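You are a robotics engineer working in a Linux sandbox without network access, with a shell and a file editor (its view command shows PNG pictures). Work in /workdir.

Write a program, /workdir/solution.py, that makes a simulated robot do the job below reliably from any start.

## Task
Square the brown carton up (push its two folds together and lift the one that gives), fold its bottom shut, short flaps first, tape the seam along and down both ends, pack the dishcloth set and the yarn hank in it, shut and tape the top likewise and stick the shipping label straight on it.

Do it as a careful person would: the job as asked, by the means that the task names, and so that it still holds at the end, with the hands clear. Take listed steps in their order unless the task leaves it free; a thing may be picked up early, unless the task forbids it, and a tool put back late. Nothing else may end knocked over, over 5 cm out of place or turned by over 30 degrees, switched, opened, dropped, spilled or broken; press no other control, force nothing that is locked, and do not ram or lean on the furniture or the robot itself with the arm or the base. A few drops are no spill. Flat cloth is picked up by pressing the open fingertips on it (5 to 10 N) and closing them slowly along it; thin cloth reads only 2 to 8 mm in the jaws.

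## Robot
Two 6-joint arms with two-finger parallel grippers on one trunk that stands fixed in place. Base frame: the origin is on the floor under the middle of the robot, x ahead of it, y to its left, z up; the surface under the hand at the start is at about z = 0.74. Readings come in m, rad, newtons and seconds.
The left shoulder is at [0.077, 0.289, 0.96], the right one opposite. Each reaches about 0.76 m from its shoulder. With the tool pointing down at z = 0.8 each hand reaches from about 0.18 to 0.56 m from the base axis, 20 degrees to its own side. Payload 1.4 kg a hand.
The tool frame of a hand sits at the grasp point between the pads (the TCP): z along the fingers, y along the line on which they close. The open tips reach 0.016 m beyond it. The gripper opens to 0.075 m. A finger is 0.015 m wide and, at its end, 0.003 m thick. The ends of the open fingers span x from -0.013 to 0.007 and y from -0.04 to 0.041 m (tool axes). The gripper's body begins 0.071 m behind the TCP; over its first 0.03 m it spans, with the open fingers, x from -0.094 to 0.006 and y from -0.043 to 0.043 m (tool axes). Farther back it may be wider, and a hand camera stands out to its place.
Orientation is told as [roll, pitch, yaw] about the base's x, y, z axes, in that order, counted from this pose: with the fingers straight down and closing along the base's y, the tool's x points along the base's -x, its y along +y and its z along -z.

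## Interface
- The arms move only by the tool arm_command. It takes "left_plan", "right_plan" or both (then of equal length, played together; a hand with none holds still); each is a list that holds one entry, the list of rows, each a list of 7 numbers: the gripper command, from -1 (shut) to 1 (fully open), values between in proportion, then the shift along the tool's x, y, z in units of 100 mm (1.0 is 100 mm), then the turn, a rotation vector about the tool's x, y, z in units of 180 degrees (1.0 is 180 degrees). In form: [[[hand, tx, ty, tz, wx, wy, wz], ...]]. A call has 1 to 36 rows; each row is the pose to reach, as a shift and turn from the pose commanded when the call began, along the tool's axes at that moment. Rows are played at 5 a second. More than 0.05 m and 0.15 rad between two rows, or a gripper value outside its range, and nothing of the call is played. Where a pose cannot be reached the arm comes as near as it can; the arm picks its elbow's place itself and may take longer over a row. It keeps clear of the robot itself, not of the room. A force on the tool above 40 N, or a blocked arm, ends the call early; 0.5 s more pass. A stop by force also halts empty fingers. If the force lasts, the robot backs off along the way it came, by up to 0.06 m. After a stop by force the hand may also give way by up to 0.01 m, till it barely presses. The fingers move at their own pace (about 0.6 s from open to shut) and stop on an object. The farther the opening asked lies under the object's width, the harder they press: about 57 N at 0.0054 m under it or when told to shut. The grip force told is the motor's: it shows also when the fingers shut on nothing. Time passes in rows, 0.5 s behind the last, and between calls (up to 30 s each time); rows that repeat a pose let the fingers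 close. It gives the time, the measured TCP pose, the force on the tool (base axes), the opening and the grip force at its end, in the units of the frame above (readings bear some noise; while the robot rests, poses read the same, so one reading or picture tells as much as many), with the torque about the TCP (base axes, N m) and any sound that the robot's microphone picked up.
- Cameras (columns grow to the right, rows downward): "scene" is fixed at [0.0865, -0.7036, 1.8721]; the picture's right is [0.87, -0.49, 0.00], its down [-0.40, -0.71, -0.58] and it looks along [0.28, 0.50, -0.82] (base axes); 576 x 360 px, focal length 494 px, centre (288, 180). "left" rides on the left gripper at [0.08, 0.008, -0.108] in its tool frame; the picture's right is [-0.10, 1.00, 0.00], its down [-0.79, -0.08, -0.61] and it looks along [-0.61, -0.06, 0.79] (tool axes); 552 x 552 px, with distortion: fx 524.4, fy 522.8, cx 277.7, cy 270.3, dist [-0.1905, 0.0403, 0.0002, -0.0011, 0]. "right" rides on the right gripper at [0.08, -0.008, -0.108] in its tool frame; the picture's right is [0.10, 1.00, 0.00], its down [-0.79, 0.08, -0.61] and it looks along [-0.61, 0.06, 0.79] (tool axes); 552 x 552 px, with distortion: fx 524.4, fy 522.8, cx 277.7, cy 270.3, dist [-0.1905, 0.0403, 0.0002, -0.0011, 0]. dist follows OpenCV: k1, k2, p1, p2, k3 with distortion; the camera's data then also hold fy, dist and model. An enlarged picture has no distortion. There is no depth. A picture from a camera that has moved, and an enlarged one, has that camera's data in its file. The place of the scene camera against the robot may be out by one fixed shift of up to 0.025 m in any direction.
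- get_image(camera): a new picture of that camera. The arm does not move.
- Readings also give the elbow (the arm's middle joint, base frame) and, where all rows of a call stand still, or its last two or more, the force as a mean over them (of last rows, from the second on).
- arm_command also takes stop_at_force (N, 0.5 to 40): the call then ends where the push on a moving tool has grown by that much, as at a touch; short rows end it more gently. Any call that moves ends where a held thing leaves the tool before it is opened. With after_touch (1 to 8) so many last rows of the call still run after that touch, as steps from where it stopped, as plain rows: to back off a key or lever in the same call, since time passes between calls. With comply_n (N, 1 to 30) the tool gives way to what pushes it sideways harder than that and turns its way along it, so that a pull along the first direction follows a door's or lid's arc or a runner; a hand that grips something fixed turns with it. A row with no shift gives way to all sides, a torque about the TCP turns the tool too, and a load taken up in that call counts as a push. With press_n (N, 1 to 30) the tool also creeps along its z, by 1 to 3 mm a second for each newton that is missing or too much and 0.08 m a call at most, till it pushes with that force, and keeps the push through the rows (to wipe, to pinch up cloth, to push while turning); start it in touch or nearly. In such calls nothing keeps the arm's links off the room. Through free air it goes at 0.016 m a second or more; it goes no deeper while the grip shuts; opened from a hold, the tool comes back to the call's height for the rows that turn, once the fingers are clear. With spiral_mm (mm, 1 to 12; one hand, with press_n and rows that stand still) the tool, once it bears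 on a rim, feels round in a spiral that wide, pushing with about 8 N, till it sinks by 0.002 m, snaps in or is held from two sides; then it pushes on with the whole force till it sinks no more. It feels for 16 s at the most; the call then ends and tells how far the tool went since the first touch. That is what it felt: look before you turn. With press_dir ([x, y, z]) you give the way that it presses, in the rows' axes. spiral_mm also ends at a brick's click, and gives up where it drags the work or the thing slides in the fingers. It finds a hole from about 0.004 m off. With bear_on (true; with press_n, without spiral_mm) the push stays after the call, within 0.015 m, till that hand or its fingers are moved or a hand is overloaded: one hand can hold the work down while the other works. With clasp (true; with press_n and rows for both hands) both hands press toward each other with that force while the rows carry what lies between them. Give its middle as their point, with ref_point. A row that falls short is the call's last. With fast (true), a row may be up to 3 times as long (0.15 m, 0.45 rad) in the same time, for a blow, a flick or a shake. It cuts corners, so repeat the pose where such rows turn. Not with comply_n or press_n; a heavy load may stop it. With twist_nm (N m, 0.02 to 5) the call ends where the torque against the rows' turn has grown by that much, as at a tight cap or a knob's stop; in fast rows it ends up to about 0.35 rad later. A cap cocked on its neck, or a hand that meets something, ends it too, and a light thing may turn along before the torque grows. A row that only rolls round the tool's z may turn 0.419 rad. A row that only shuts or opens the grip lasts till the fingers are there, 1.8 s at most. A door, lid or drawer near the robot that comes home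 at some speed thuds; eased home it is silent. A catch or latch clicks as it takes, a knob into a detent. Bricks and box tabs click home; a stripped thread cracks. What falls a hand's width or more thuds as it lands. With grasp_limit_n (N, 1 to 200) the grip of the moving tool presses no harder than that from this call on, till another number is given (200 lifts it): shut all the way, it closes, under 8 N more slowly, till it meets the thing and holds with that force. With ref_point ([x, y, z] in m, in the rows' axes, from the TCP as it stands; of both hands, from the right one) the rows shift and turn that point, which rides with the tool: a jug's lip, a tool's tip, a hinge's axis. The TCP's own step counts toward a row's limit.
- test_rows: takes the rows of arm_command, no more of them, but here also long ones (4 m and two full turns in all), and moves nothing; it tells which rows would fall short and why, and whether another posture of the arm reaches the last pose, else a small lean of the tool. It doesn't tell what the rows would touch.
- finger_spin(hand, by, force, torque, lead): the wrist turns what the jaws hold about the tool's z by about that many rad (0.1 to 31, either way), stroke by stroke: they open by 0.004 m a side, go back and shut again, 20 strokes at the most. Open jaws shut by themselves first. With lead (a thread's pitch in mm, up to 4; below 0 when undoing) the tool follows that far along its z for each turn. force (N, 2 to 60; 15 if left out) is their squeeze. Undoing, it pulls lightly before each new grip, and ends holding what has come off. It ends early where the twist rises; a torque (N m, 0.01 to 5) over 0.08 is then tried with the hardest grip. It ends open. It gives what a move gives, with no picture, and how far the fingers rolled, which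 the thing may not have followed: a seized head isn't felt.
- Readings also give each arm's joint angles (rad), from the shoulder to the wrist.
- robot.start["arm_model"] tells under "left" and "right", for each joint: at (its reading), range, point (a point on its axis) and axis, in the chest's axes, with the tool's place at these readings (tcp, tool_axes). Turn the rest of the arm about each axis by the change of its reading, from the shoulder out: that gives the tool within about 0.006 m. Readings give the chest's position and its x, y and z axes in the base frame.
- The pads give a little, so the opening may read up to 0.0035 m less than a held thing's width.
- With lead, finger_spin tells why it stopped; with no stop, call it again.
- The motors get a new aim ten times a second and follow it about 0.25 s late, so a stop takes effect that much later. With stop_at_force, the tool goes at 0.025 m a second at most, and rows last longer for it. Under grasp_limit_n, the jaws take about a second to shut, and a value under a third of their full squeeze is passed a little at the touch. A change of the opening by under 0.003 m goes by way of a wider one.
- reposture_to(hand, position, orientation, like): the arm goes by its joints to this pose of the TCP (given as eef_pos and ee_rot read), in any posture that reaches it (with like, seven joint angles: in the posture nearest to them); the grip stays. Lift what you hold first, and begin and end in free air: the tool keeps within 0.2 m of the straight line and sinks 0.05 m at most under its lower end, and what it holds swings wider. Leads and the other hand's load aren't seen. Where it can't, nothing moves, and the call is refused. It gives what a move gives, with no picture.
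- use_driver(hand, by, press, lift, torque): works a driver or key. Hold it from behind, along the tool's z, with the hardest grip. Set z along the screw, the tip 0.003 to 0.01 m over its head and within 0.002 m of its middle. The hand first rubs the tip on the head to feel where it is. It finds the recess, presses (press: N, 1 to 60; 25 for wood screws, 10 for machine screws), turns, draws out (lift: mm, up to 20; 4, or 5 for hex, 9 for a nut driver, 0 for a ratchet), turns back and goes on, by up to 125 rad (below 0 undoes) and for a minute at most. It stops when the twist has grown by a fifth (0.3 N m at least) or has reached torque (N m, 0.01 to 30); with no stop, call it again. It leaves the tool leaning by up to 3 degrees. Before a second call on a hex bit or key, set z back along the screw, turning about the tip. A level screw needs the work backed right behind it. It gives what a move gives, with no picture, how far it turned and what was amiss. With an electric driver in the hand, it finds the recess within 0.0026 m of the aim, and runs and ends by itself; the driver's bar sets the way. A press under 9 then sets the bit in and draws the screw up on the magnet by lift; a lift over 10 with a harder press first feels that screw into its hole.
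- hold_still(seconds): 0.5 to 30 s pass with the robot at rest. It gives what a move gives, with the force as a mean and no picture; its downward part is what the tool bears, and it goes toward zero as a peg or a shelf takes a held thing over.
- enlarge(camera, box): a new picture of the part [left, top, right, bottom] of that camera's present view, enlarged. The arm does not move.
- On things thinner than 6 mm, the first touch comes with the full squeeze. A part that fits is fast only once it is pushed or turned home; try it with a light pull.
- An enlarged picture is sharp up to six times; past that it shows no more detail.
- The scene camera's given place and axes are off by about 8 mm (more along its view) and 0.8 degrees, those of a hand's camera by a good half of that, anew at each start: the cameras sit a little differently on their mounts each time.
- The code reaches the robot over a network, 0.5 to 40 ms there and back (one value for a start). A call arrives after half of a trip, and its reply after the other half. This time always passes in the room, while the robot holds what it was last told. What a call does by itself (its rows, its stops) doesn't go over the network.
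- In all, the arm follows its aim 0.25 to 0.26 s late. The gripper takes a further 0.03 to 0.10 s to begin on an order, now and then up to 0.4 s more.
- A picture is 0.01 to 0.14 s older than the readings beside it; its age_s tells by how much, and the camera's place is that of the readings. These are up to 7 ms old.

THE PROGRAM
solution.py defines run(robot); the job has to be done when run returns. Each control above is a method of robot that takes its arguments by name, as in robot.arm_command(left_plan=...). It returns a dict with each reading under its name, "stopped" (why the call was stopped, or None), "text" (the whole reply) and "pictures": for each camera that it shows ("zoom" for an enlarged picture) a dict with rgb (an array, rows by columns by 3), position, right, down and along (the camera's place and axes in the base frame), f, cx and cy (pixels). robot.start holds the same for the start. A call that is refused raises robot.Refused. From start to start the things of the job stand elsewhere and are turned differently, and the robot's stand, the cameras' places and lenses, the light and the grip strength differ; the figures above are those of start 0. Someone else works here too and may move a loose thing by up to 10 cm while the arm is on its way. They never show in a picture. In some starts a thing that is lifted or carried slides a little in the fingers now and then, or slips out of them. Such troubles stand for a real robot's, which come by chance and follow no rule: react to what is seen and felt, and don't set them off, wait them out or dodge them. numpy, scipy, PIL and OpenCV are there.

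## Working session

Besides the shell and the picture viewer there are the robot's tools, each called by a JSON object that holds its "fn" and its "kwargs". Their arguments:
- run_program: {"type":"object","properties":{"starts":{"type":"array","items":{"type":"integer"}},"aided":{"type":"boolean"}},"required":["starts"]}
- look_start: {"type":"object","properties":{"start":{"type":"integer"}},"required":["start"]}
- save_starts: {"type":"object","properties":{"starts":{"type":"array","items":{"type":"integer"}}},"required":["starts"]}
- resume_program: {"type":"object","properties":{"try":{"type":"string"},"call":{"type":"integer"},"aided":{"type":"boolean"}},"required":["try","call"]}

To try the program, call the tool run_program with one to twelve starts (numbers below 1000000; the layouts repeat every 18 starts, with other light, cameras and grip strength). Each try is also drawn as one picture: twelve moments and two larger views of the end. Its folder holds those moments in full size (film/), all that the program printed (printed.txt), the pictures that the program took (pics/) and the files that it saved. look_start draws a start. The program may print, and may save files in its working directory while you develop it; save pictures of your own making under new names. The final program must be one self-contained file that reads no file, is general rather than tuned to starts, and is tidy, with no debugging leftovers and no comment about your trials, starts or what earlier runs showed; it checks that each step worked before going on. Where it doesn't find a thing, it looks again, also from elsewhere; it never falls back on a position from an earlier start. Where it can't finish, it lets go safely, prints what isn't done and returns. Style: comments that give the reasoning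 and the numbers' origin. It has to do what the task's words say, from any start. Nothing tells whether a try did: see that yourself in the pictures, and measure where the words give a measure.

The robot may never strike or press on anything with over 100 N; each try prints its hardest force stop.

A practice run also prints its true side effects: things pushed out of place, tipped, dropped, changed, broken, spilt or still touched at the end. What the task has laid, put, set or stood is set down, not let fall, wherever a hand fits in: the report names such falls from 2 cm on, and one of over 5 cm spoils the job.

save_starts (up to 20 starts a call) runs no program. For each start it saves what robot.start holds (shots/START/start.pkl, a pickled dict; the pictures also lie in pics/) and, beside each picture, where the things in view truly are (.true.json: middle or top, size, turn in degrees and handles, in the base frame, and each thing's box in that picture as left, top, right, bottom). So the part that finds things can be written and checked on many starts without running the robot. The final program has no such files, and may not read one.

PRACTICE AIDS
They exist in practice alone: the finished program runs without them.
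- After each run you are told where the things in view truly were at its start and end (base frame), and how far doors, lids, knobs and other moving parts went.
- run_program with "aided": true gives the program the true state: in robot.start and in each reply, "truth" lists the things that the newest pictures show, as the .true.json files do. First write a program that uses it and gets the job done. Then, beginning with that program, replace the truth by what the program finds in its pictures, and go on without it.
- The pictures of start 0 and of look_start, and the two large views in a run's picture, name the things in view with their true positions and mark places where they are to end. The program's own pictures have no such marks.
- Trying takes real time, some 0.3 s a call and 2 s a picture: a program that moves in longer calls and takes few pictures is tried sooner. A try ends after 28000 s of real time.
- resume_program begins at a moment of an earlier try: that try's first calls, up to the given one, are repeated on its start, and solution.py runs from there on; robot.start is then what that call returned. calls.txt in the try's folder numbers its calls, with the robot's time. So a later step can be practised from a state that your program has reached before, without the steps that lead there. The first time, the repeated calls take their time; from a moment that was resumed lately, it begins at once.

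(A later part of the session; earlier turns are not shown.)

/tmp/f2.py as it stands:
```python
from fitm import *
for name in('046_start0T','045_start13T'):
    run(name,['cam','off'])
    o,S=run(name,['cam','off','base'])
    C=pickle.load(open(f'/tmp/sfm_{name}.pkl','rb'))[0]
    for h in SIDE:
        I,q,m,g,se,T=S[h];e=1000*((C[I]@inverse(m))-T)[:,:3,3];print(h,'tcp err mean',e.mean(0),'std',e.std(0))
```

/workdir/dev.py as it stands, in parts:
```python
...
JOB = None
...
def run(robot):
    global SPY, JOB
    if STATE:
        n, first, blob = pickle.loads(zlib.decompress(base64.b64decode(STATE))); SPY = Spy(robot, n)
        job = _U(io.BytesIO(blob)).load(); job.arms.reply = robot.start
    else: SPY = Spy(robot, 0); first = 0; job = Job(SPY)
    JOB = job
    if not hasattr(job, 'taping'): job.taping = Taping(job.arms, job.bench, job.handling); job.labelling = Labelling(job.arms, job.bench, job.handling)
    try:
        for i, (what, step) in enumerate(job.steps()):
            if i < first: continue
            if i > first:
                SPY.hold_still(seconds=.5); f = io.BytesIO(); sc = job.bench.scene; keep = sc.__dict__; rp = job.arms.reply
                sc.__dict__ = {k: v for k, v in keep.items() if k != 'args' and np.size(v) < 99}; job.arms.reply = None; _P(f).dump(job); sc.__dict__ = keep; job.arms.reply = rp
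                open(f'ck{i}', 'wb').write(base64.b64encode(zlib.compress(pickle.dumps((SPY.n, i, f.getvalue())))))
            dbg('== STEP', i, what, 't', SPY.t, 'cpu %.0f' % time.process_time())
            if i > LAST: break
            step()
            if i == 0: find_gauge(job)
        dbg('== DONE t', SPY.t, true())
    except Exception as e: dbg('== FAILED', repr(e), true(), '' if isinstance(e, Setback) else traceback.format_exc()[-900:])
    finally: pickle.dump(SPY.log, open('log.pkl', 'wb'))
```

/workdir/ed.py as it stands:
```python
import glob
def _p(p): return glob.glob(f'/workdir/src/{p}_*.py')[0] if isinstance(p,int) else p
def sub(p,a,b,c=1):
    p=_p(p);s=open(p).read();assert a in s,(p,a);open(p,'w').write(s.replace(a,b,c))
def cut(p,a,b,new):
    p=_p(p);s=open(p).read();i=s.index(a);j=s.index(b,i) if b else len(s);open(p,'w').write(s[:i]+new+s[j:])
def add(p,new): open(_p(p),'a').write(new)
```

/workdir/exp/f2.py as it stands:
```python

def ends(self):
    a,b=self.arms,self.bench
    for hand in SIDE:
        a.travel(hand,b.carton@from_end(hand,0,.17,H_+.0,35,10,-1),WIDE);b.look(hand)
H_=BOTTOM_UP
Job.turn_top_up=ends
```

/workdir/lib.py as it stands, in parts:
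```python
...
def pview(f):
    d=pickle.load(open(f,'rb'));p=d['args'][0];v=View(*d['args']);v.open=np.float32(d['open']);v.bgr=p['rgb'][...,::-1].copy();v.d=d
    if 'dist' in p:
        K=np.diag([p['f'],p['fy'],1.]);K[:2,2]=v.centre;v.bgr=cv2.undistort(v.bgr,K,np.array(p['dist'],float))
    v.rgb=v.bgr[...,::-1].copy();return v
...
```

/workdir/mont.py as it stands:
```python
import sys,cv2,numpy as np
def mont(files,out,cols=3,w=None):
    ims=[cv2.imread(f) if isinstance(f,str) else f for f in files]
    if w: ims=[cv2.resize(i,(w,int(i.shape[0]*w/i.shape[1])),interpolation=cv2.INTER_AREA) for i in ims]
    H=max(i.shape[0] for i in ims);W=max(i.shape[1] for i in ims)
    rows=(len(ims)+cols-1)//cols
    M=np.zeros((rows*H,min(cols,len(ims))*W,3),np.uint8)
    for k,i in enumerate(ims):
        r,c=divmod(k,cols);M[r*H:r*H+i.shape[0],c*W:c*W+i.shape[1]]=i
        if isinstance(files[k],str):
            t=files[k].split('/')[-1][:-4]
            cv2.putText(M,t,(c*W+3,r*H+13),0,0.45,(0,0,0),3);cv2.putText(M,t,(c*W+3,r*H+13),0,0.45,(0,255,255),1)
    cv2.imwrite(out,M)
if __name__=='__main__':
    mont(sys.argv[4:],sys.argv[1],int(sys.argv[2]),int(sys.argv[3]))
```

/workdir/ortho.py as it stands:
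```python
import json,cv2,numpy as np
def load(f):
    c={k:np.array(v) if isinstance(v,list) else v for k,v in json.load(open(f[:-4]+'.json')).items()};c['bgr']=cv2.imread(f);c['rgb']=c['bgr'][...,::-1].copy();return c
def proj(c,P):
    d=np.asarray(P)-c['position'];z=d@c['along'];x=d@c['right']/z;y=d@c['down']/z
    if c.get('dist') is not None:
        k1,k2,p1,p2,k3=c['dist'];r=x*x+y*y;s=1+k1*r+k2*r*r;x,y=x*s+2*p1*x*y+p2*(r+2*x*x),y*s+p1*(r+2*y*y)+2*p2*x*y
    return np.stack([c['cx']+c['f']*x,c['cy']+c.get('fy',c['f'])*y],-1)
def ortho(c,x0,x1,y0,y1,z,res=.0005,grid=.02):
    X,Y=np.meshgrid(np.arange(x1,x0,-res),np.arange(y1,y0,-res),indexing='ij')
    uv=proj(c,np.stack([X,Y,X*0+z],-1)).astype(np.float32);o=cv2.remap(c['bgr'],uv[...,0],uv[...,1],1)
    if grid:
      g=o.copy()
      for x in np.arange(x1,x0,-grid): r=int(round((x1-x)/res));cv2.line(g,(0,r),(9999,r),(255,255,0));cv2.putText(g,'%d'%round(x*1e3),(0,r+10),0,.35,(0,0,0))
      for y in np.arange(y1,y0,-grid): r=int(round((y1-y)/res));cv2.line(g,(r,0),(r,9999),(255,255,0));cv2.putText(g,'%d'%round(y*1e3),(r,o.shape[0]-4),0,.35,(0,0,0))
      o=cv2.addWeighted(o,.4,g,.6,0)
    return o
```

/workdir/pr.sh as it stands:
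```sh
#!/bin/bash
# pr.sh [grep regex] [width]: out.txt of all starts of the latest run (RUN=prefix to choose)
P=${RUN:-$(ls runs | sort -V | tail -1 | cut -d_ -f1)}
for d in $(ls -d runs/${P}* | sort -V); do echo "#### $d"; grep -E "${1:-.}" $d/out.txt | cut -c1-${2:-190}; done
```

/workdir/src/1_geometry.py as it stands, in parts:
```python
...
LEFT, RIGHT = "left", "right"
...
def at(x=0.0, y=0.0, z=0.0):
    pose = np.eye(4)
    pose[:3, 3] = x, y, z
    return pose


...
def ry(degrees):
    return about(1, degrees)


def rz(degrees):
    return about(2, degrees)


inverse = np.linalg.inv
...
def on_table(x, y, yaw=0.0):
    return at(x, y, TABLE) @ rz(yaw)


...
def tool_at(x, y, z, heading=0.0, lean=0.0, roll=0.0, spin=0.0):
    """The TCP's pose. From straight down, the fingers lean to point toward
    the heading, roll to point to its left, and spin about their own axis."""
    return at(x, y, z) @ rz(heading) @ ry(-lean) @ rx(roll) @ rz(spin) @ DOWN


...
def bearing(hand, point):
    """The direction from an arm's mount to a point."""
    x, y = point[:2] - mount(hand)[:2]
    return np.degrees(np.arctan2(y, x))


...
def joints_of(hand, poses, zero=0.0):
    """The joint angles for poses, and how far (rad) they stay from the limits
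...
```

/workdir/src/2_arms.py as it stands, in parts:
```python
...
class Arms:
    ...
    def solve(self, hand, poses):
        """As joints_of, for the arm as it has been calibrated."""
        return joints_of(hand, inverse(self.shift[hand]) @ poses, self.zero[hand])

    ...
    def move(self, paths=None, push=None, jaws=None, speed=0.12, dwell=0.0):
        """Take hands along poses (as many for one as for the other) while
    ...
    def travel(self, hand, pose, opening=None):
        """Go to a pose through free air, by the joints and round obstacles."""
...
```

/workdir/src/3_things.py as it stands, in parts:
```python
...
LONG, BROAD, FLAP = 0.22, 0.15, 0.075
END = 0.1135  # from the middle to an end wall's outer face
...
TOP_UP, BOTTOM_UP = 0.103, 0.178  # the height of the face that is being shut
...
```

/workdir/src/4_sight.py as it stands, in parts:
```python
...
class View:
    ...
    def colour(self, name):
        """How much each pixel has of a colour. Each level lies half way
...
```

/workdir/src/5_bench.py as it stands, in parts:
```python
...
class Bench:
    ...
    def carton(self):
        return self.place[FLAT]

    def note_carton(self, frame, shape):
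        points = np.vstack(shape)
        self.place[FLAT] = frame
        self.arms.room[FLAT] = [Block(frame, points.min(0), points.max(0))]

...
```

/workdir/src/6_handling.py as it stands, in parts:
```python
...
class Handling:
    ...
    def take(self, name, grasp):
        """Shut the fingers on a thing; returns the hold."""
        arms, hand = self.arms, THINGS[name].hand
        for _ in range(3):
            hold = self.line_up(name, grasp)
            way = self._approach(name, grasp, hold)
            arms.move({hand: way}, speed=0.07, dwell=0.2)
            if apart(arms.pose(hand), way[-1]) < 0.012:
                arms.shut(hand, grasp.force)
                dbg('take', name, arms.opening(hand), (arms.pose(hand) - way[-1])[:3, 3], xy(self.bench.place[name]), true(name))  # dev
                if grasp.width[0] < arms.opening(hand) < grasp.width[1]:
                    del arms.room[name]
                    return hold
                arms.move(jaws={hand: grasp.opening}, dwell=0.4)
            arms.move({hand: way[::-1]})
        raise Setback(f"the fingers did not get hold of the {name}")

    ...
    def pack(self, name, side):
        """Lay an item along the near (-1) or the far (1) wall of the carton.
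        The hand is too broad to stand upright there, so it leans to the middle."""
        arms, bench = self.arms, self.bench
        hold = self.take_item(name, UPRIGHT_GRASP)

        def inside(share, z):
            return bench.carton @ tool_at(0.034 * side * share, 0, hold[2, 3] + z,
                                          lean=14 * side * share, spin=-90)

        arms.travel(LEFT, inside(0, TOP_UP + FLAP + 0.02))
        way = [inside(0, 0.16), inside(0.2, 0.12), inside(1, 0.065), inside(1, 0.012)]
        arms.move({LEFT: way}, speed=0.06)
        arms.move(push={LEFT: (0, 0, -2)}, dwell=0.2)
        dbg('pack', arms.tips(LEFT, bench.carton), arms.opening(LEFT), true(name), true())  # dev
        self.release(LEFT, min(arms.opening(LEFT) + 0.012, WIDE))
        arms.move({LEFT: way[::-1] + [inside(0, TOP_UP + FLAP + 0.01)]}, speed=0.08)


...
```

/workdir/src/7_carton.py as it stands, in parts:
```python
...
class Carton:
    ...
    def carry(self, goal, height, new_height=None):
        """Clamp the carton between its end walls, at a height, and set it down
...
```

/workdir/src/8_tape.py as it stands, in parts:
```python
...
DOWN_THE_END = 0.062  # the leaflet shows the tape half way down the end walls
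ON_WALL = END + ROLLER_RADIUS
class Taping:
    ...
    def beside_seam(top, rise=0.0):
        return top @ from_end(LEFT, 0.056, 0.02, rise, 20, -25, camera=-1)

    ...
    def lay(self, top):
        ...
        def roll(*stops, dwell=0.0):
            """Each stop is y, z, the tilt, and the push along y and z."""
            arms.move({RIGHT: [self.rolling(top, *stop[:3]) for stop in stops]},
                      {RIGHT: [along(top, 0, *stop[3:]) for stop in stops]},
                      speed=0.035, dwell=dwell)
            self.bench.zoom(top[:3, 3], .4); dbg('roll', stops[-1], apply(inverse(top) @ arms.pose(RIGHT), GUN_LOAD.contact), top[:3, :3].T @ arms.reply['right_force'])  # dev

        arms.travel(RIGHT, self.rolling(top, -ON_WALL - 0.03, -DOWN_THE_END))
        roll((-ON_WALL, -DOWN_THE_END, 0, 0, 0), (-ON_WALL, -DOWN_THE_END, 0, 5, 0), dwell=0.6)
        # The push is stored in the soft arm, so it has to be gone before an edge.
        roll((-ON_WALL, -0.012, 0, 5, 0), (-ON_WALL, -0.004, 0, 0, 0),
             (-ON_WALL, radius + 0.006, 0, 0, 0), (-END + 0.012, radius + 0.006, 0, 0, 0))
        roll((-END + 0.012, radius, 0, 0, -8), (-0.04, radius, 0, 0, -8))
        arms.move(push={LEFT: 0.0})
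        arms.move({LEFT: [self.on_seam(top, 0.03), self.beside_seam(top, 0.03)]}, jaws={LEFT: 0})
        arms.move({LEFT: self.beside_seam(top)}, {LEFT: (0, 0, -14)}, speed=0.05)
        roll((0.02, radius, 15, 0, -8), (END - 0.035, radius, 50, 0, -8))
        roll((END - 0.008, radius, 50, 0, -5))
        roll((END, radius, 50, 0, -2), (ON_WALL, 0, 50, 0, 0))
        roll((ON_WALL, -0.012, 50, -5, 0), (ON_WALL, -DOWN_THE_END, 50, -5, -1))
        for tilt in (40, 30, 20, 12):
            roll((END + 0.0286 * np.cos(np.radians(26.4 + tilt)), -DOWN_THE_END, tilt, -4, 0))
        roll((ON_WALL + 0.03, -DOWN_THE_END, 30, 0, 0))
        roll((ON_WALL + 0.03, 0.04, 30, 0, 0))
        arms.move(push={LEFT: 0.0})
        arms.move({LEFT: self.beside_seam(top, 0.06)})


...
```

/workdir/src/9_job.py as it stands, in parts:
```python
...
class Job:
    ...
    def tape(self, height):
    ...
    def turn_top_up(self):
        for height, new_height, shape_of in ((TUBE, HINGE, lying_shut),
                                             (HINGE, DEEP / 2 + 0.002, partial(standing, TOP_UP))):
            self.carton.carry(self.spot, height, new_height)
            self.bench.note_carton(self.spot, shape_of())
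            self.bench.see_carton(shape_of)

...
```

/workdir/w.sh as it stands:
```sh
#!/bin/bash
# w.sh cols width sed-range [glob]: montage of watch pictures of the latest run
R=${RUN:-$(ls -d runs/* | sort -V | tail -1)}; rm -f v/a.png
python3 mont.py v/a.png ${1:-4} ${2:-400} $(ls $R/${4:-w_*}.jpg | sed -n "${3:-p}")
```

```bash
cd /workdir && ./pr.sh . 170 | grep -vE ' (sq|near|hold) '; R=$(ls -d runs/*|tail -1); rm v/a.png; python3 mont.py v/a.png 4 400 $(ls $R/pics/*.png | tail -12)
```

```text
#### runs/056_start0
[221] == STEP 7 taping the bottom t 479.1 cpu 1
[225]  choose _best_hold:1255 r [0.467, (0.036, 0.0, -14.0)] spare 0.21 gap 0.028 tape gun 0.0s
[227] find tape gun hand (0.372, -0.429, -73.6) ('T', [0.371, -0.425, 0.769], -73.9, 0, '')
[229] take tape gun 0.0217 [-0.002  0.001 -0.003] (0.372, -0.429, -73.6) ('T', [0.38, -0.422, 0.769], -85.9, 0, '')
[233] roll (-0.1255, -0.062, 0, 5, 0) [-0.001 -0.121 -0.066] [ 0.559 -6.777 -3.3  ]
[234] !! tape:1928>lay:1742>roll:1734>_run:385 heard rip, rip
[235] roll (-0.1015, 0.018000000000000002, 0, 0, 0) [-0.005 -0.097  0.012] [ 3.459 -4.076 -2.6  ]
[236] !! tape:1928>lay:1744>roll:1734>_run:385 heard rip, rip
[237] roll (-0.04, 0.012, 0, 0, -8) [ 0.    -0.052  0.006] [ 1.63  -2.161  3.1  ]
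[240] !! tape:1928>lay:1747>_run:385 heard rip
[241] !! tape:1928>lay:1748>roll:1734>_run:385 heard rip, rip, rip, rip
[242] !! tape:1928>lay:1748>roll:1734>_run:385 heard rip, rip
[243] roll (0.0785, 0.012, 50, 0, -8) [-0.004  0.076  0.009] [-1.61  -0.086  5.6  ]
[244] !! tape:1928>lay:1749>roll:1734>_run:385 heard rip
[245] roll (0.10550000000000001, 0.012, 50, 0, -5) [-0.006  0.102  0.009] [-1.982 -0.801 -0.7  ]
[247] roll (0.1255, 0, 50, 0, 0) [-0.003  0.126 -0.002] [ 0.56  -1.423 -3.7  ]
[249] roll (0.1255, -0.062, 50, -5, -1) [-0.012  0.072  0.004] [-0.392  1.532  7.7  ]
[250] !! tape:1928>lay:1753>roll:1734>_run:385 heard rip
[251] roll (np.float64(0.1249499823311272), -0.062, 40, -4, 0) [-0.005  0.061  0.003] [-0.056  1.748  4.1  ]
[253] roll (np.float64(0.12932699830835964), -0.062, 30, -4, 0) [0.012 0.067 0.003] [-0.678 -0.794  3.2  ]
[255] roll (np.float64(0.13322311895084016), -0.062, 20, -4, 0) [0.027 0.073 0.004] [-1.567 -0.891  1.6  ]
[257] roll (np.float64(0.13591363287951902), -0.062, 12, -4, 0) [0.037 0.078 0.004] [0.282 0.301 3.4  ]
[258] !! tape:1928>lay:1754>roll:1734>_run:385 heard snap
[259] roll (0.1555, -0.062, 30, 0, 0) [-0.001  0.156 -0.062] [-0.54  -0.824 -3.2  ]
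[260] !! tape:1928>lay:1755>roll:1734>_run:385 right hand out of reac row 13 (row 13: the arm would meet the other arm; short by 0.009 m and 0.0 rad)
[261] roll (0.1555, 0.04, 30, 0, 0) [-0.004  0.154  0.014] [ 0.469 -0.174 -4.7  ]
[271] carton (0.423, -0.011, 57.1) [] iou 0.967 T mid(.418,-0.013,.866,55.2) fw[.375,-0.077,.866]-35 t90 wall 90 b[90,90,90,90] t[0,0,2,-1]
[272] == STEP 8 turning it back t 571.3 cpu 5
[272]  choose carry:1549 l [35.0, 0.0, -1.0] spare 0.69 gap 0.035 robot 0.6s
[272]  choose carry:1549 r [25.0, 48.0, 1.0] spare 0.27 gap 0.029 robot 0.5s
[276] clamp 0.2367 [0.002 0.116 0.139] [ 0.003 -0.12   0.135]
[282] carton (0.422, -0.011, -2.8) [] iou 0.962 T mid(.419,-0.018,.866,-1.5) fw[.342,-0.016,.866]-92 t90 wall 90 b[90,90,90,90] t[0,-,1,-1]
[283] == STEP 9 turning it top up t 605.3 cpu 7
[289] == STEP 10 packing the dishcloth set t 624.0 cpu 8
[289] == DONE t 624.0 T mid(.419,-0.018,.866,-1.5) fw[.342,-0.016,.866]-92 t90 wall 90 b[90,90,90,90] t[0,0,1,-1]
```

View /workdir/v/a.png

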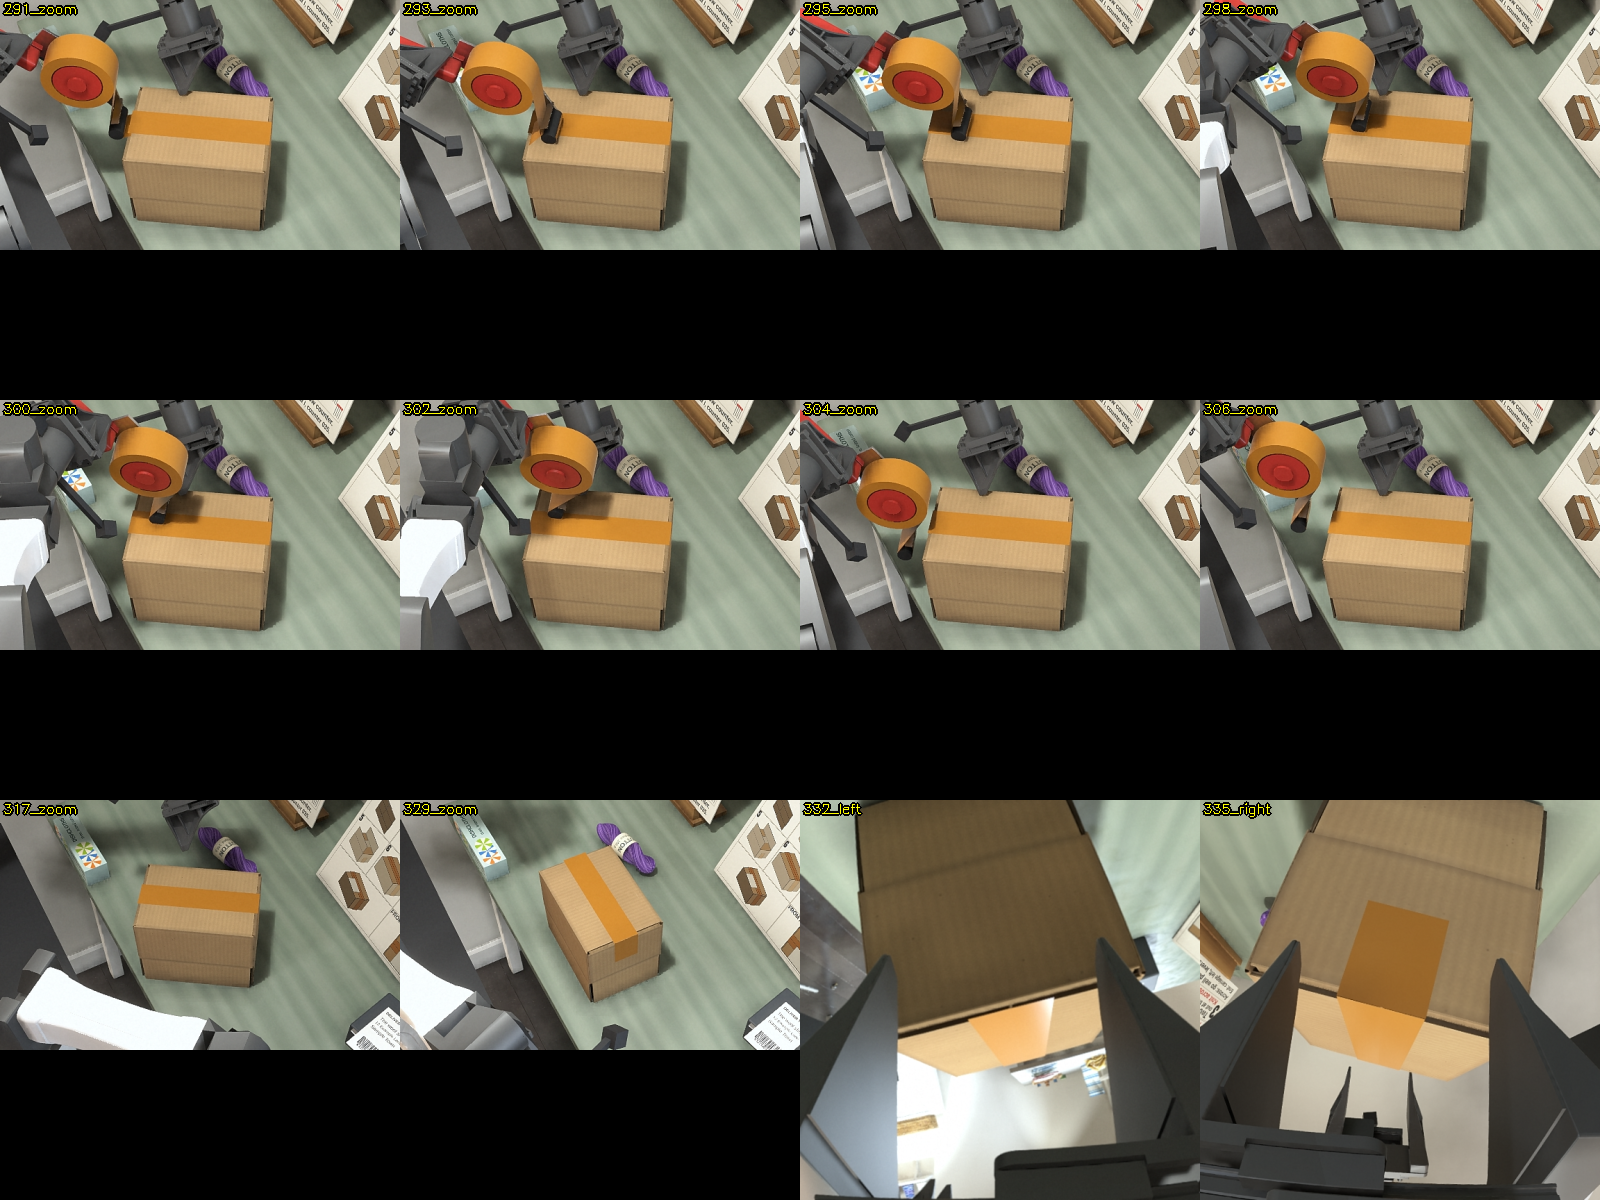

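```bash
cd /workdir && python3 - <<'E'
from ed import *
sub(8,'''(ON_WALL, 0, 50, 0, 0))
        roll((ON_WALL, -0.012, 50, -5, 0), (ON_WALL''','''(ON_WALL, 0, 50, 0, 0), (ON_WALL, -0.022, 50, 0, 0))
        roll((ON_WALL, -0.024, 50, -5, 0))
        roll((ON_WALL''')
sub(8,"roll((ON_WALL + 0.03, 0.04, 30, 0, 0))","roll((ON_WALL + 0.03, 0.03, 45, 0, 0))")
E
X=exp/f2.py python3 build.py 9 runs/055_start0/ck7
```

```text
(no output)
```

{"fn": "resume_program", "kwargs": {"try": "055_start0", "call": 221, "aided": true}}

```text
start 0: the program ran to its end; ended at 622 s after 68 calls; force stops 0; side effects: none; picture: runs/057_start0/film.png
truly, at the start (base frame, m): brown carton middle [0.488, -0.075, 0.742], turned -70.0 degrees; dishcloth set middle [0.402, 0.171, 0.765], turned -100.0 degrees; brown carton inside top [0.446, -0.09, 0.818], turned -70.0 degrees; yarn hank middle [0.6, 0.201, 0.766], turned -78.0 degrees; shipping label middle [0.603, -0.386, 0.815], turned -78.0 degrees; brown carton front bottom flap middle [0.404, -0.104, 0.742], turned to 0.0 degrees (shut 90.0, open 0.0); brown carton back bottom flap middle [0.454, -0.246, 0.751], turned to 0.0 degrees (shut 90.0, open 0.0); brown carton left bottom flap middle [0.396, -0.07, 0.748], turned to 0.0 degrees (shut 90.0, open 0.0); brown carton back wall middle [0.538, -0.216, 0.751], turned to 178.0 degrees (shut 90.0, open 0.0); brown carton left wall middle [0.476, -0.042, 0.748], turned to 2.0 degrees (shut 90.0, open 0.0); brown carton front top flap middle [0.571, -0.045, 0.742], turned to 0.0 degrees (shut 90.0, open 0.0); brown carton left top flap middle [0.556, -0.013, 0.748], turned to 0.0 degrees (shut 90.0, open 0.0); brown carton back top flap middle [0.622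, -0.186, 0.751], turned to 0.0 degrees (shut 90.0, open 0.0); label feeder middle [0.629, -0.38, 0.777], turned -78.0 degrees; red tape gun middle [0.419, -0.508, 0.769], turned -74.0 degrees
truly, at the end (base frame, m): brown carton middle [0.347, -0.014, 0.866], turned -92.0 degrees; dishcloth set middle [0.308, 0.371, 0.765], turned 91.0 degrees; brown carton inside top [0.424, -0.016, 0.911], turned -92.0 degrees; yarn hank middle [0.6, 0.201, 0.766], turned -78.0 degrees; shipping label middle [0.603, -0.386, 0.815], turned -78.0 degrees; brown carton right wall middle [0.421, -0.128, 0.866], turned to 90.0 degrees (shut 90.0, open 0.0); brown carton left wall middle [0.428, 0.096, 0.866], turned to 90.0 degrees (shut 90.0, open 0.0); brown carton right bottom flap middle [0.422, -0.09, 0.913], turned to 89.9 degrees (shut 90.0, open 0.0); brown carton left bottom flap middle [0.427, 0.057, 0.913], turned to 89.9 degrees (shut 90.0, open 0.0); brown carton right top flap middle [0.42, -0.128, 0.782], turned to 0.0 degrees (shut 90.0, open 0.0); brown carton left top flap middle [0.428, 0.096, 0.782], turned to 0.0 degrees (shut 90.0, open 0.0); brown carton front bottom flap middle [0.386, -0.015, 0.917], turned to 90.2 degrees (shut 90.0, open 0.0); brown carton back bottom flap middle [0.463, -0.017, 0.917], turned to 90.2 degrees (shut 90.0, open 0.0); brown carton back wall middle [0.501, -0.019, 0.866], turned to 90.0 degrees (shut 90.0, open 0.0); brown carton front top flap middle [0.348, -0.014, 0.778], turned to 1.1 degrees (shut 90.0, open 0.0); brown carton back top flap middle [0.501, -0.019, 0.778], turned to -0.1 degrees (shut 90.0, open 0.0)
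truly, parts that move: brown carton front bottom flap turns from 90 (shut) to 0 (open) degrees: 0 at the start, 0 to 90.3 on the way, 90.2 at the end; brown carton back bottom flap turns from 90 (shut) to 0 (open) degrees: 0 at the start, 0 to 90.3 on the way, 90.2 at the end; brown carton left bottom flap turns from 90 (shut) to 0 (open) degrees: 0 at the start, 0 to 90 on the way, 89.9 at the end; brown carton back wall turns from 90 (shut) to 0 (open) degrees: 178 at the start, 90 to 178 on the way, 90 at the end; brown carton left wall turns from 90 (shut) to 0 (open) degrees: 2 at the start, 2 to 90 on the way, 90 at the end; brown carton front top flap turns from 90 (shut) to 0 (open) degrees: 0 at the start, 0 to 2 on the way, 1.1 at the end; brown carton left top flap turns from 90 (shut) to 0 (open) degrees: 0 at the start, 0 to 0 on the way, 0 at the end; brown carton back top flap turns from 90 (shut) to 0 (open) degrees: 0 at the start, -0.5 to 0.7 on the way, -0.1 at the end
```

```bash
cd /workdir && ./pr.sh . 170 | grep -vE ' (sq|near|hold) ' | tail -n +14; R=$(ls -d runs/*|tail -1); rm v/a.png; python3 mont.py v/a.png 4 400 $(ls $R/pics/*.png | tail -11 | sed -n '1p;3,5p;10,11p')
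```

```text
[243] roll (0.0785, 0.012, 50, 0, -8) [-0.004  0.075  0.008] [-0.617 -2.182  3.5  ]
[244] !! tape:1929>lay:1749>roll:1734>_run:385 heard rip
[245] roll (0.10550000000000001, 0.012, 50, 0, -5) [-0.004  0.113  0.002] [-0.162  0.252  0.1  ]
[247] roll (0.1255, -0.022, 50, 0, 0) [-0.003  0.128 -0.024] [-0.336 -0.217 -3.5  ]
[248] !! tape:1929>lay:1751>roll:1734>_run:385 heard rip
[249] roll (0.1255, -0.024, 50, -5, 0) [-0.006  0.118 -0.023] [ 0.981  4.201 -3.   ]
[250] !! tape:1929>lay:1752>roll:1734>_run:385 heard rip
[251] roll (0.1255, -0.062, 50, -5, -1) [-0.006  0.119 -0.062] [-0.003  3.329 -1.5  ]
[252] !! tape:1929>lay:1754>roll:1734>_run:385 heard snap
[253] roll (np.float64(0.1249499823311272), -0.062, 40, -4, 0) [-0.004  0.122 -0.066] [ 1.757  4.105 -5.   ]
[255] roll (np.float64(0.12932699830835964), -0.062, 30, -4, 0) [-0.002  0.127 -0.061] [-0.412  3.779 -5.3  ]
[257] roll (np.float64(0.13322311895084016), -0.062, 20, -4, 0) [ 0.005  0.132 -0.053] [-1.428  4.433 -4.8  ]
[259] roll (np.float64(0.13591363287951902), -0.062, 12, -4, 0) [ 0.01   0.137 -0.048] [ 0.218  5.017 -2.2  ]
[261] roll (0.1555, -0.062, 30, 0, 0) [-0.003  0.154 -0.064] [ 0.704 -1.093 -5.   ]
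[263] roll (0.1555, 0.03, 45, 0, 0) [-0.002  0.155  0.029] [-1.044 -1.149 -5.5  ]
[271] carton (0.424, -0.009, 57.4) [] iou 0.965 T mid(.42,-0.012,.866,55.2) fw[.376,-0.076,.866]-35 t90 wall 90 b[90,90,90,90] t[0,0,2,0]
[272] == STEP 8 turning it back t 569.9 cpu 4
[272]  choose carry:1549 l [35.0, 0.0, -1.0] spare 0.69 gap 0.036 robot 0.4s
[272]  choose carry:1549 r [25.0, 54.0, 1.0] spare 0.26 gap 0.030 robot 0.3s
[276] clamp 0.2369 [0.002 0.117 0.139] [ 0.002 -0.12   0.133]
[282] carton (0.421, -0.011, -2.7) [] iou 0.961 T mid(.418,-0.018,.866,-1.8) fw[.341,-0.016,.866]-92 t90 wall 90 b[90,90,90,90] t[0,-,1,0]
[283] == STEP 9 turning it top up t 603.7 cpu 6
[289] == STEP 10 packing the dishcloth set t 622.3 cpu 6
[289] == DONE t 622.3 T mid(.418,-0.018,.866,-1.8) fw[.341,-0.016,.866]-92 t90 wall 90 b[90,90,90,90] t[0,0,1,0]
```

View /workdir/v/a.png

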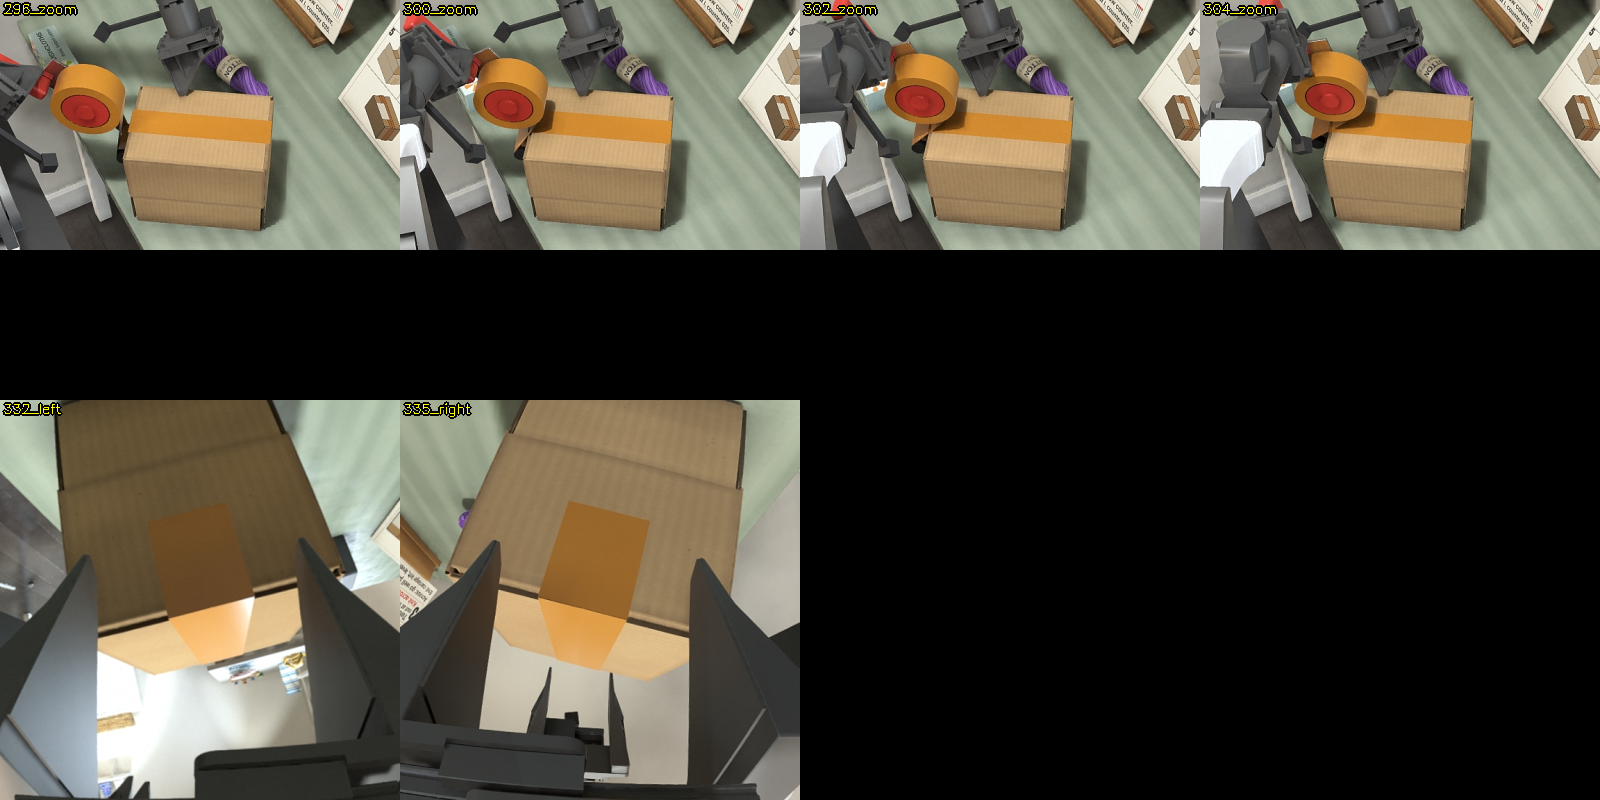

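```bash
cd /workdir && python3 - <<'E'
from lib import *
for sp in((.38,.0),(.42,-.02),(.46,-.05),(.46,.06)):
    print(sp)
    for z in(.034,.07,.10,.14,.18,.23):
        print('  ',z,[round(float(joints_of(LEFT,on_table(*sp)@tool_at(.034*l/14,0,z,lean=l,roll=r,spin=-90))[1]),2) for l,r in((-14,0),(-7,0),(0,0),(14,0),(14,-10),(20,-15))])
E
```

```text
(0.38, 0.0)
   0.034 [0.37, 0.48, 0.6, 0.8, 1.06, 1.2]
   0.07 [0.27, 0.38, 0.5, 0.74, 0.95, 1.17]
   0.1 [0.18, 0.29, 0.4, 0.65, 0.86, 1.08]
   0.14 [0.03, 0.15, 0.26, 0.51, 0.72, 0.94]
   0.18 [-0.15, -0.03, 0.1, 0.36, 0.58, 0.8]
   0.23 [-0.45, -0.38, -0.23, 0.14, 0.38, 0.61]
(0.42, -0.02)
   0.034 [0.05, 0.13, 0.21, 0.39, 0.69, 0.91]
   0.07 [-0.12, 0.08, 0.16, 0.34, 0.63, 0.86]
   0.1 [-0.19, -0.03, 0.1, 0.28, 0.57, 0.8]
   0.14 [-0.26, -0.19, -0.11, 0.17, 0.45, 0.68]
   0.18 [-0.33, -0.26, -0.18, 0.03, 0.3, 0.53]
   0.23 [-0.49, -0.43, -0.36, -0.18, 0.08, 0.31]
(0.46, -0.05)
   0.034 [-0.45, -0.37, -0.28, -0.1, 0.2, 0.42]
   0.07 [-0.49, -0.41, -0.33, -0.15, 0.15, 0.37]
   0.1 [-0.54, -0.47, -0.38, -0.2, 0.09, 0.31]
   0.14 [-0.64, -0.56, -0.48, -0.3, -0.02, 0.21]
   0.18 [-0.75, -0.69, -0.61, -0.43, -0.16, 0.07]
   0.23 [-0.94, -0.88, -0.8, -0.62, -0.36, -0.13]
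(0.46, 0.06)
   0.034 [0.22, 0.33, 0.43, 0.63, 0.87, 1.0]
   0.07 [0.11, 0.26, 0.37, 0.58, 0.81, 1.0]
   0.1 [0.0, 0.16, 0.31, 0.51, 0.74, 0.95]
   0.14 [-0.21, -0.01, 0.16, 0.4, 0.62, 0.83]
   0.18 [-0.37, -0.29, -0.06, 0.25, 0.47, 0.68]
   0.23 [-0.46, -0.37, -0.28, 0.03, 0.24, 0.45]
```

```bash
cd /workdir && python3 - <<'E'
from ed import *
cut(6,"        def inside(share, z):","        arms.move({LEFT: way}, speed=0.06)",'''        def inside(share, z):
            """High up, the wrist only gets there if the fingers point outward."""
            pose = bench.carton @ tool_at(0.034 * side * share, 0, hold[2, 3] + z,
                                          lean=14 * side * share, spin=-90)
            pivot = at(*pose[:3, 3]) @ rz(bearing(LEFT, pose[:3, 3]))
            tilted = pivot @ ry(-np.arange(0, 26, 2)) @ inverse(pivot) @ pose
            return tilted[np.minimum(arms.solve(LEFT, tilted)[1], 0.06).argmax()]

        way = [inside(0, TOP_UP + FLAP + 0.035), inside(0, 0.15), inside(0.2, 0.115),
               inside(1, 0.06), inside(1, 0.012)]
        arms.travel(LEFT, way[0])
''')
sub(6,"way[::-1] + [inside(0, TOP_UP + FLAP + 0.01)]","way[::-1]")
cut(8,"        roll((0.02, radius, 15, 0, -8)","        arms.move(push={LEFT: 0.0})\n        arms.move({LEFT: self.beside_seam(top, 0.06)",'''        roll((0.02, radius, 15, 0, -8), (END - 0.035, radius, 52, 0, -8))
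        roll((END - 0.008, radius, 52, 0, -5), (END, radius, 52, 0, -2),
             (ON_WALL, 0, 52, 0, 0), (ON_WALL, -0.024, 52, 0, 0))
        roll((ON_WALL, -0.024, 52, -5, 0), (ON_WALL, -DOWN_THE_END, 52, -5, -1))
        # Tilted back to 40 degrees or less, the gun sets its blade on the tape.
        roll((ON_WALL + 0.004, -DOWN_THE_END, 30, -4, 0))
        roll((ON_WALL + 0.004, -DOWN_THE_END, 35, 0, 0), (ON_WALL + 0.025, -0.05, 40, 0, 0),
             (ON_WALL + 0.025, 0.03, 48, 0, 0))
''')
sub(9,'''            self.carton.carry(self.spot, height, new_height)
            self.bench.note_carton(self.spot, shape_of())''','''            self.carton.carry(self.open_spot, height, new_height)
            self.bench.note_carton(self.open_spot, shape_of())''')
sub('dev.py',"    JOB = job\n","    JOB = job\n    if not hasattr(job, 'open_spot'): job.open_spot = on_table(.4, .05)\n")
E
W='pack:\d+>pack:\d+$ 6' python3 build.py 11 runs/057_start0/ck9
```

```text
(no output)
```

{"fn": "resume_program", "kwargs": {"try": "057_start0", "call": 283, "aided": true}}

```text
start 0: the program ran to its end; ended at 681 s after 23 calls; force stops 0; side effects: none; picture: runs/058_start0/film.png
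truly, at the start (base frame, m): brown carton middle [0.488, -0.075, 0.742], turned -70.0 degrees; dishcloth set middle [0.402, 0.171, 0.765], turned -100.0 degrees; brown carton inside top [0.446, -0.09, 0.818], turned -70.0 degrees; yarn hank middle [0.6, 0.201, 0.766], turned -78.0 degrees; shipping label middle [0.603, -0.386, 0.815], turned -78.0 degrees; brown carton front bottom flap middle [0.404, -0.104, 0.742], turned to 0.0 degrees (shut 90.0, open 0.0); brown carton back bottom flap middle [0.454, -0.246, 0.751], turned to 0.0 degrees (shut 90.0, open 0.0); brown carton left bottom flap middle [0.396, -0.07, 0.748], turned to 0.0 degrees (shut 90.0, open 0.0); brown carton back wall middle [0.538, -0.216, 0.751], turned to 178.0 degrees (shut 90.0, open 0.0); brown carton left wall middle [0.476, -0.042, 0.748], turned to 2.0 degrees (shut 90.0, open 0.0); brown carton front top flap middle [0.571, -0.045, 0.742], turned to 0.0 degrees (shut 90.0, open 0.0); brown carton left top flap middle [0.556, -0.013, 0.748], turned to 0.0 degrees (shut 90.0, open 0.0); brown carton back top flap middle [0.622, -0.186, 0.751], turned to 0.0 degrees (shut 90.0, open 0.0); label feeder middle [0.629, -0.38, 0.777], turned -78.0 degrees; red tape gun middle [0.419, -0.508, 0.769], turned -74.0 degrees
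truly, at the end (base frame, m): brown carton middle [0.485, 0.053, 0.792], turned -89.0 degrees; dishcloth set middle [0.308, 0.371, 0.765], turned 91.0 degrees; yarn hank middle [0.6, 0.201, 0.766], turned -78.0 degrees; shipping label middle [0.603, -0.386, 0.815], turned -78.0 degrees; brown carton left top flap middle [0.407, 0.162, 0.877], turned to 1.5 degrees (shut 90.0, open 0.0); brown carton left wall middle [0.407, 0.163, 0.792], turned to 90.0 degrees (shut 90.0, open 0.0); red tape gun middle [0.408, -0.512, 0.769], turned -88.0 degrees; brown carton back top flap middle [0.332, 0.051, 0.881], turned to 1.3 degrees (shut 90.0, open 0.0); brown carton front top flap middle [0.486, 0.053, 0.881], turned to -0.9 degrees (shut 90.0, open 0.0); brown carton left bottom flap middle [0.407, 0.125, 0.746], turned to 89.8 degrees (shut 90.0, open 0.0); brown carton back wall middle [0.331, 0.051, 0.792], turned to 90.0 degrees (shut 90.0, open 0.0); brown carton back bottom flap middle [0.37, 0.051, 0.742], turned to 90.1 degrees (shut 90.0, open 0.0); brown carton front bottom flap middle [0.447, 0.052, 0.742], turned to 90.1 degrees (shut 90.0, open 0.0); brown carton right top flap middle [0.41, -0.059, 0.877], turned to 1.5 degrees (shut 90.0, open 0.0)
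truly, parts that move: brown carton front bottom flap turns from 90 (shut) to 0 (open) degrees: 0 at the start, 0 to 90.3 on the way, 90.1 at the end; brown carton back bottom flap turns from 90 (shut) to 0 (open) degrees: 0 at the start, 0 to 90.3 on the way, 90.1 at the end; brown carton left bottom flap turns from 90 (shut) to 0 (open) degrees: 0 at the start, 0 to 90 on the way, 89.8 at the end; brown carton back wall turns from 90 (shut) to 0 (open) degrees: 178 at the start, 90 to 178 on the way, 90 at the end; brown carton left wall turns from 90 (shut) to 0 (open) degrees: 2 at the start, 2 to 90 on the way, 90 at the end; brown carton front top flap turns from 90 (shut) to 0 (open) degrees: 0 at the start, -0.9 to 2 on the way, -0.9 at the end; brown carton left top flap turns from 90 (shut) to 0 (open) degrees: 0 at the start, 0 to 3.3 on the way, 1.5 at the end; brown carton back top flap turns from 90 (shut) to 0 (open) degrees: 0 at the start, -0.5 to 1.5 on the way, 1.3 at the end
```

```bash
cd /workdir && ./pr.sh . 150 | sed 's/ r\[.*T mid/ mid/'; ./w.sh 5 320
```

```text
#### runs/058_start0
[283] == STEP 9 turning it top up t 603.7 cpu 0
[283]  choose carry:1554 l [50.0, 63.0, 1.0] spare 0.37 gap 0.032 robot 0.3s
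[283]  choose carry:1554 r [55.0, 51.0, -1.0] spare 0.29 gap 0.030 robot 0.4s
[289] clamp 0.2292 [-0.001  0.115  0.125] [ 0.002 -0.115  0.124]
[295] carton (0.406, 0.052, -1.9) [] iou 0.947 T mid(.402,.05,.818,.8) fw[.403,.049,.895]-89 t180 wall 90 b[90,90,90,90] t[0,0,-1,1]
[295]  choose carry:1554 l [50.0, 57.0, -1.0] spare 0.19 gap 0.014 dishcloth set 0.2s
[295]  choose carry:1554 r [50.0, 51.0, -1.0] spare 0.27 gap 0.028 robot 0.2s
[300] clamp 0.2263 [-0.004  0.114  0.075] [ 0.    -0.112  0.078]
[306] carton (0.406, 0.052, 0.4) [] iou 0.812 T fw[.479,.051,.792]-89 t90 wall 90 b[90,-,90,90] t[2,2,-1,1]
[306] == FAILED Setback('the carton does not look as it should') T fw[.479,.051,.792]-89 t90 wall 90 b[90,-,90,90] t[2,2,-1,1] 
ls: cannot access 'runs/058_start0/w_*.jpg': No such file or directory
Traceback (most recent call last):
  File "/workdir/mont.py", line 15, in <module>
    mont(sys.argv[4:],sys.argv[1],int(sys.argv[2]),int(sys.argv[3]))
    ~~~~^^^^^^^^^^^^^^^^^^^^^^^^^^^^^^^^^^^^^^^^^^^^^^^^^^^^^^^^^^^^
  File "/workdir/mont.py", line 5, in mont
    H=max(i.shape[0] for i in ims);W=max(i.shape[1] for i in ims)
ValueError: max() iterable argument is empty
```

View /workdir/v/a.png

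```text
The path /workdir/v/a.png does not exist. Please provide a valid path.
```

```bash
cd /workdir && cat > /tmp/t3.py <<'E'
import sys;sys.path.insert(0,'/workdir')
from lib import *
ims=[]
for f in sys.argv[2:]:
    v=pview(f);ims.append(np.hstack([cv2.imread(f[:-3]+'jpg')]+[cv2.cvtColor(np.uint8(255*v.colour(c)*(.5+.5*v.open)+40*(1-v.open)),cv2.COLOR_GRAY2BGR) for c in sys.argv[1].split(',')]))
w=max(i.shape[1] for i in ims)
cv2.imwrite('v/a.png',np.vstack([cv2.copyMakeBorder(i,0,0,0,w-i.shape[1],0) for i in ims]))
E
python3 /tmp/t3.py board,tape runs/058_start0/dbg_295_carton.pkl runs/058_start0/dbg_306_carton.pkl runs/057_start0/dbg_282_carton.pkl
```

```text
(no output)
```

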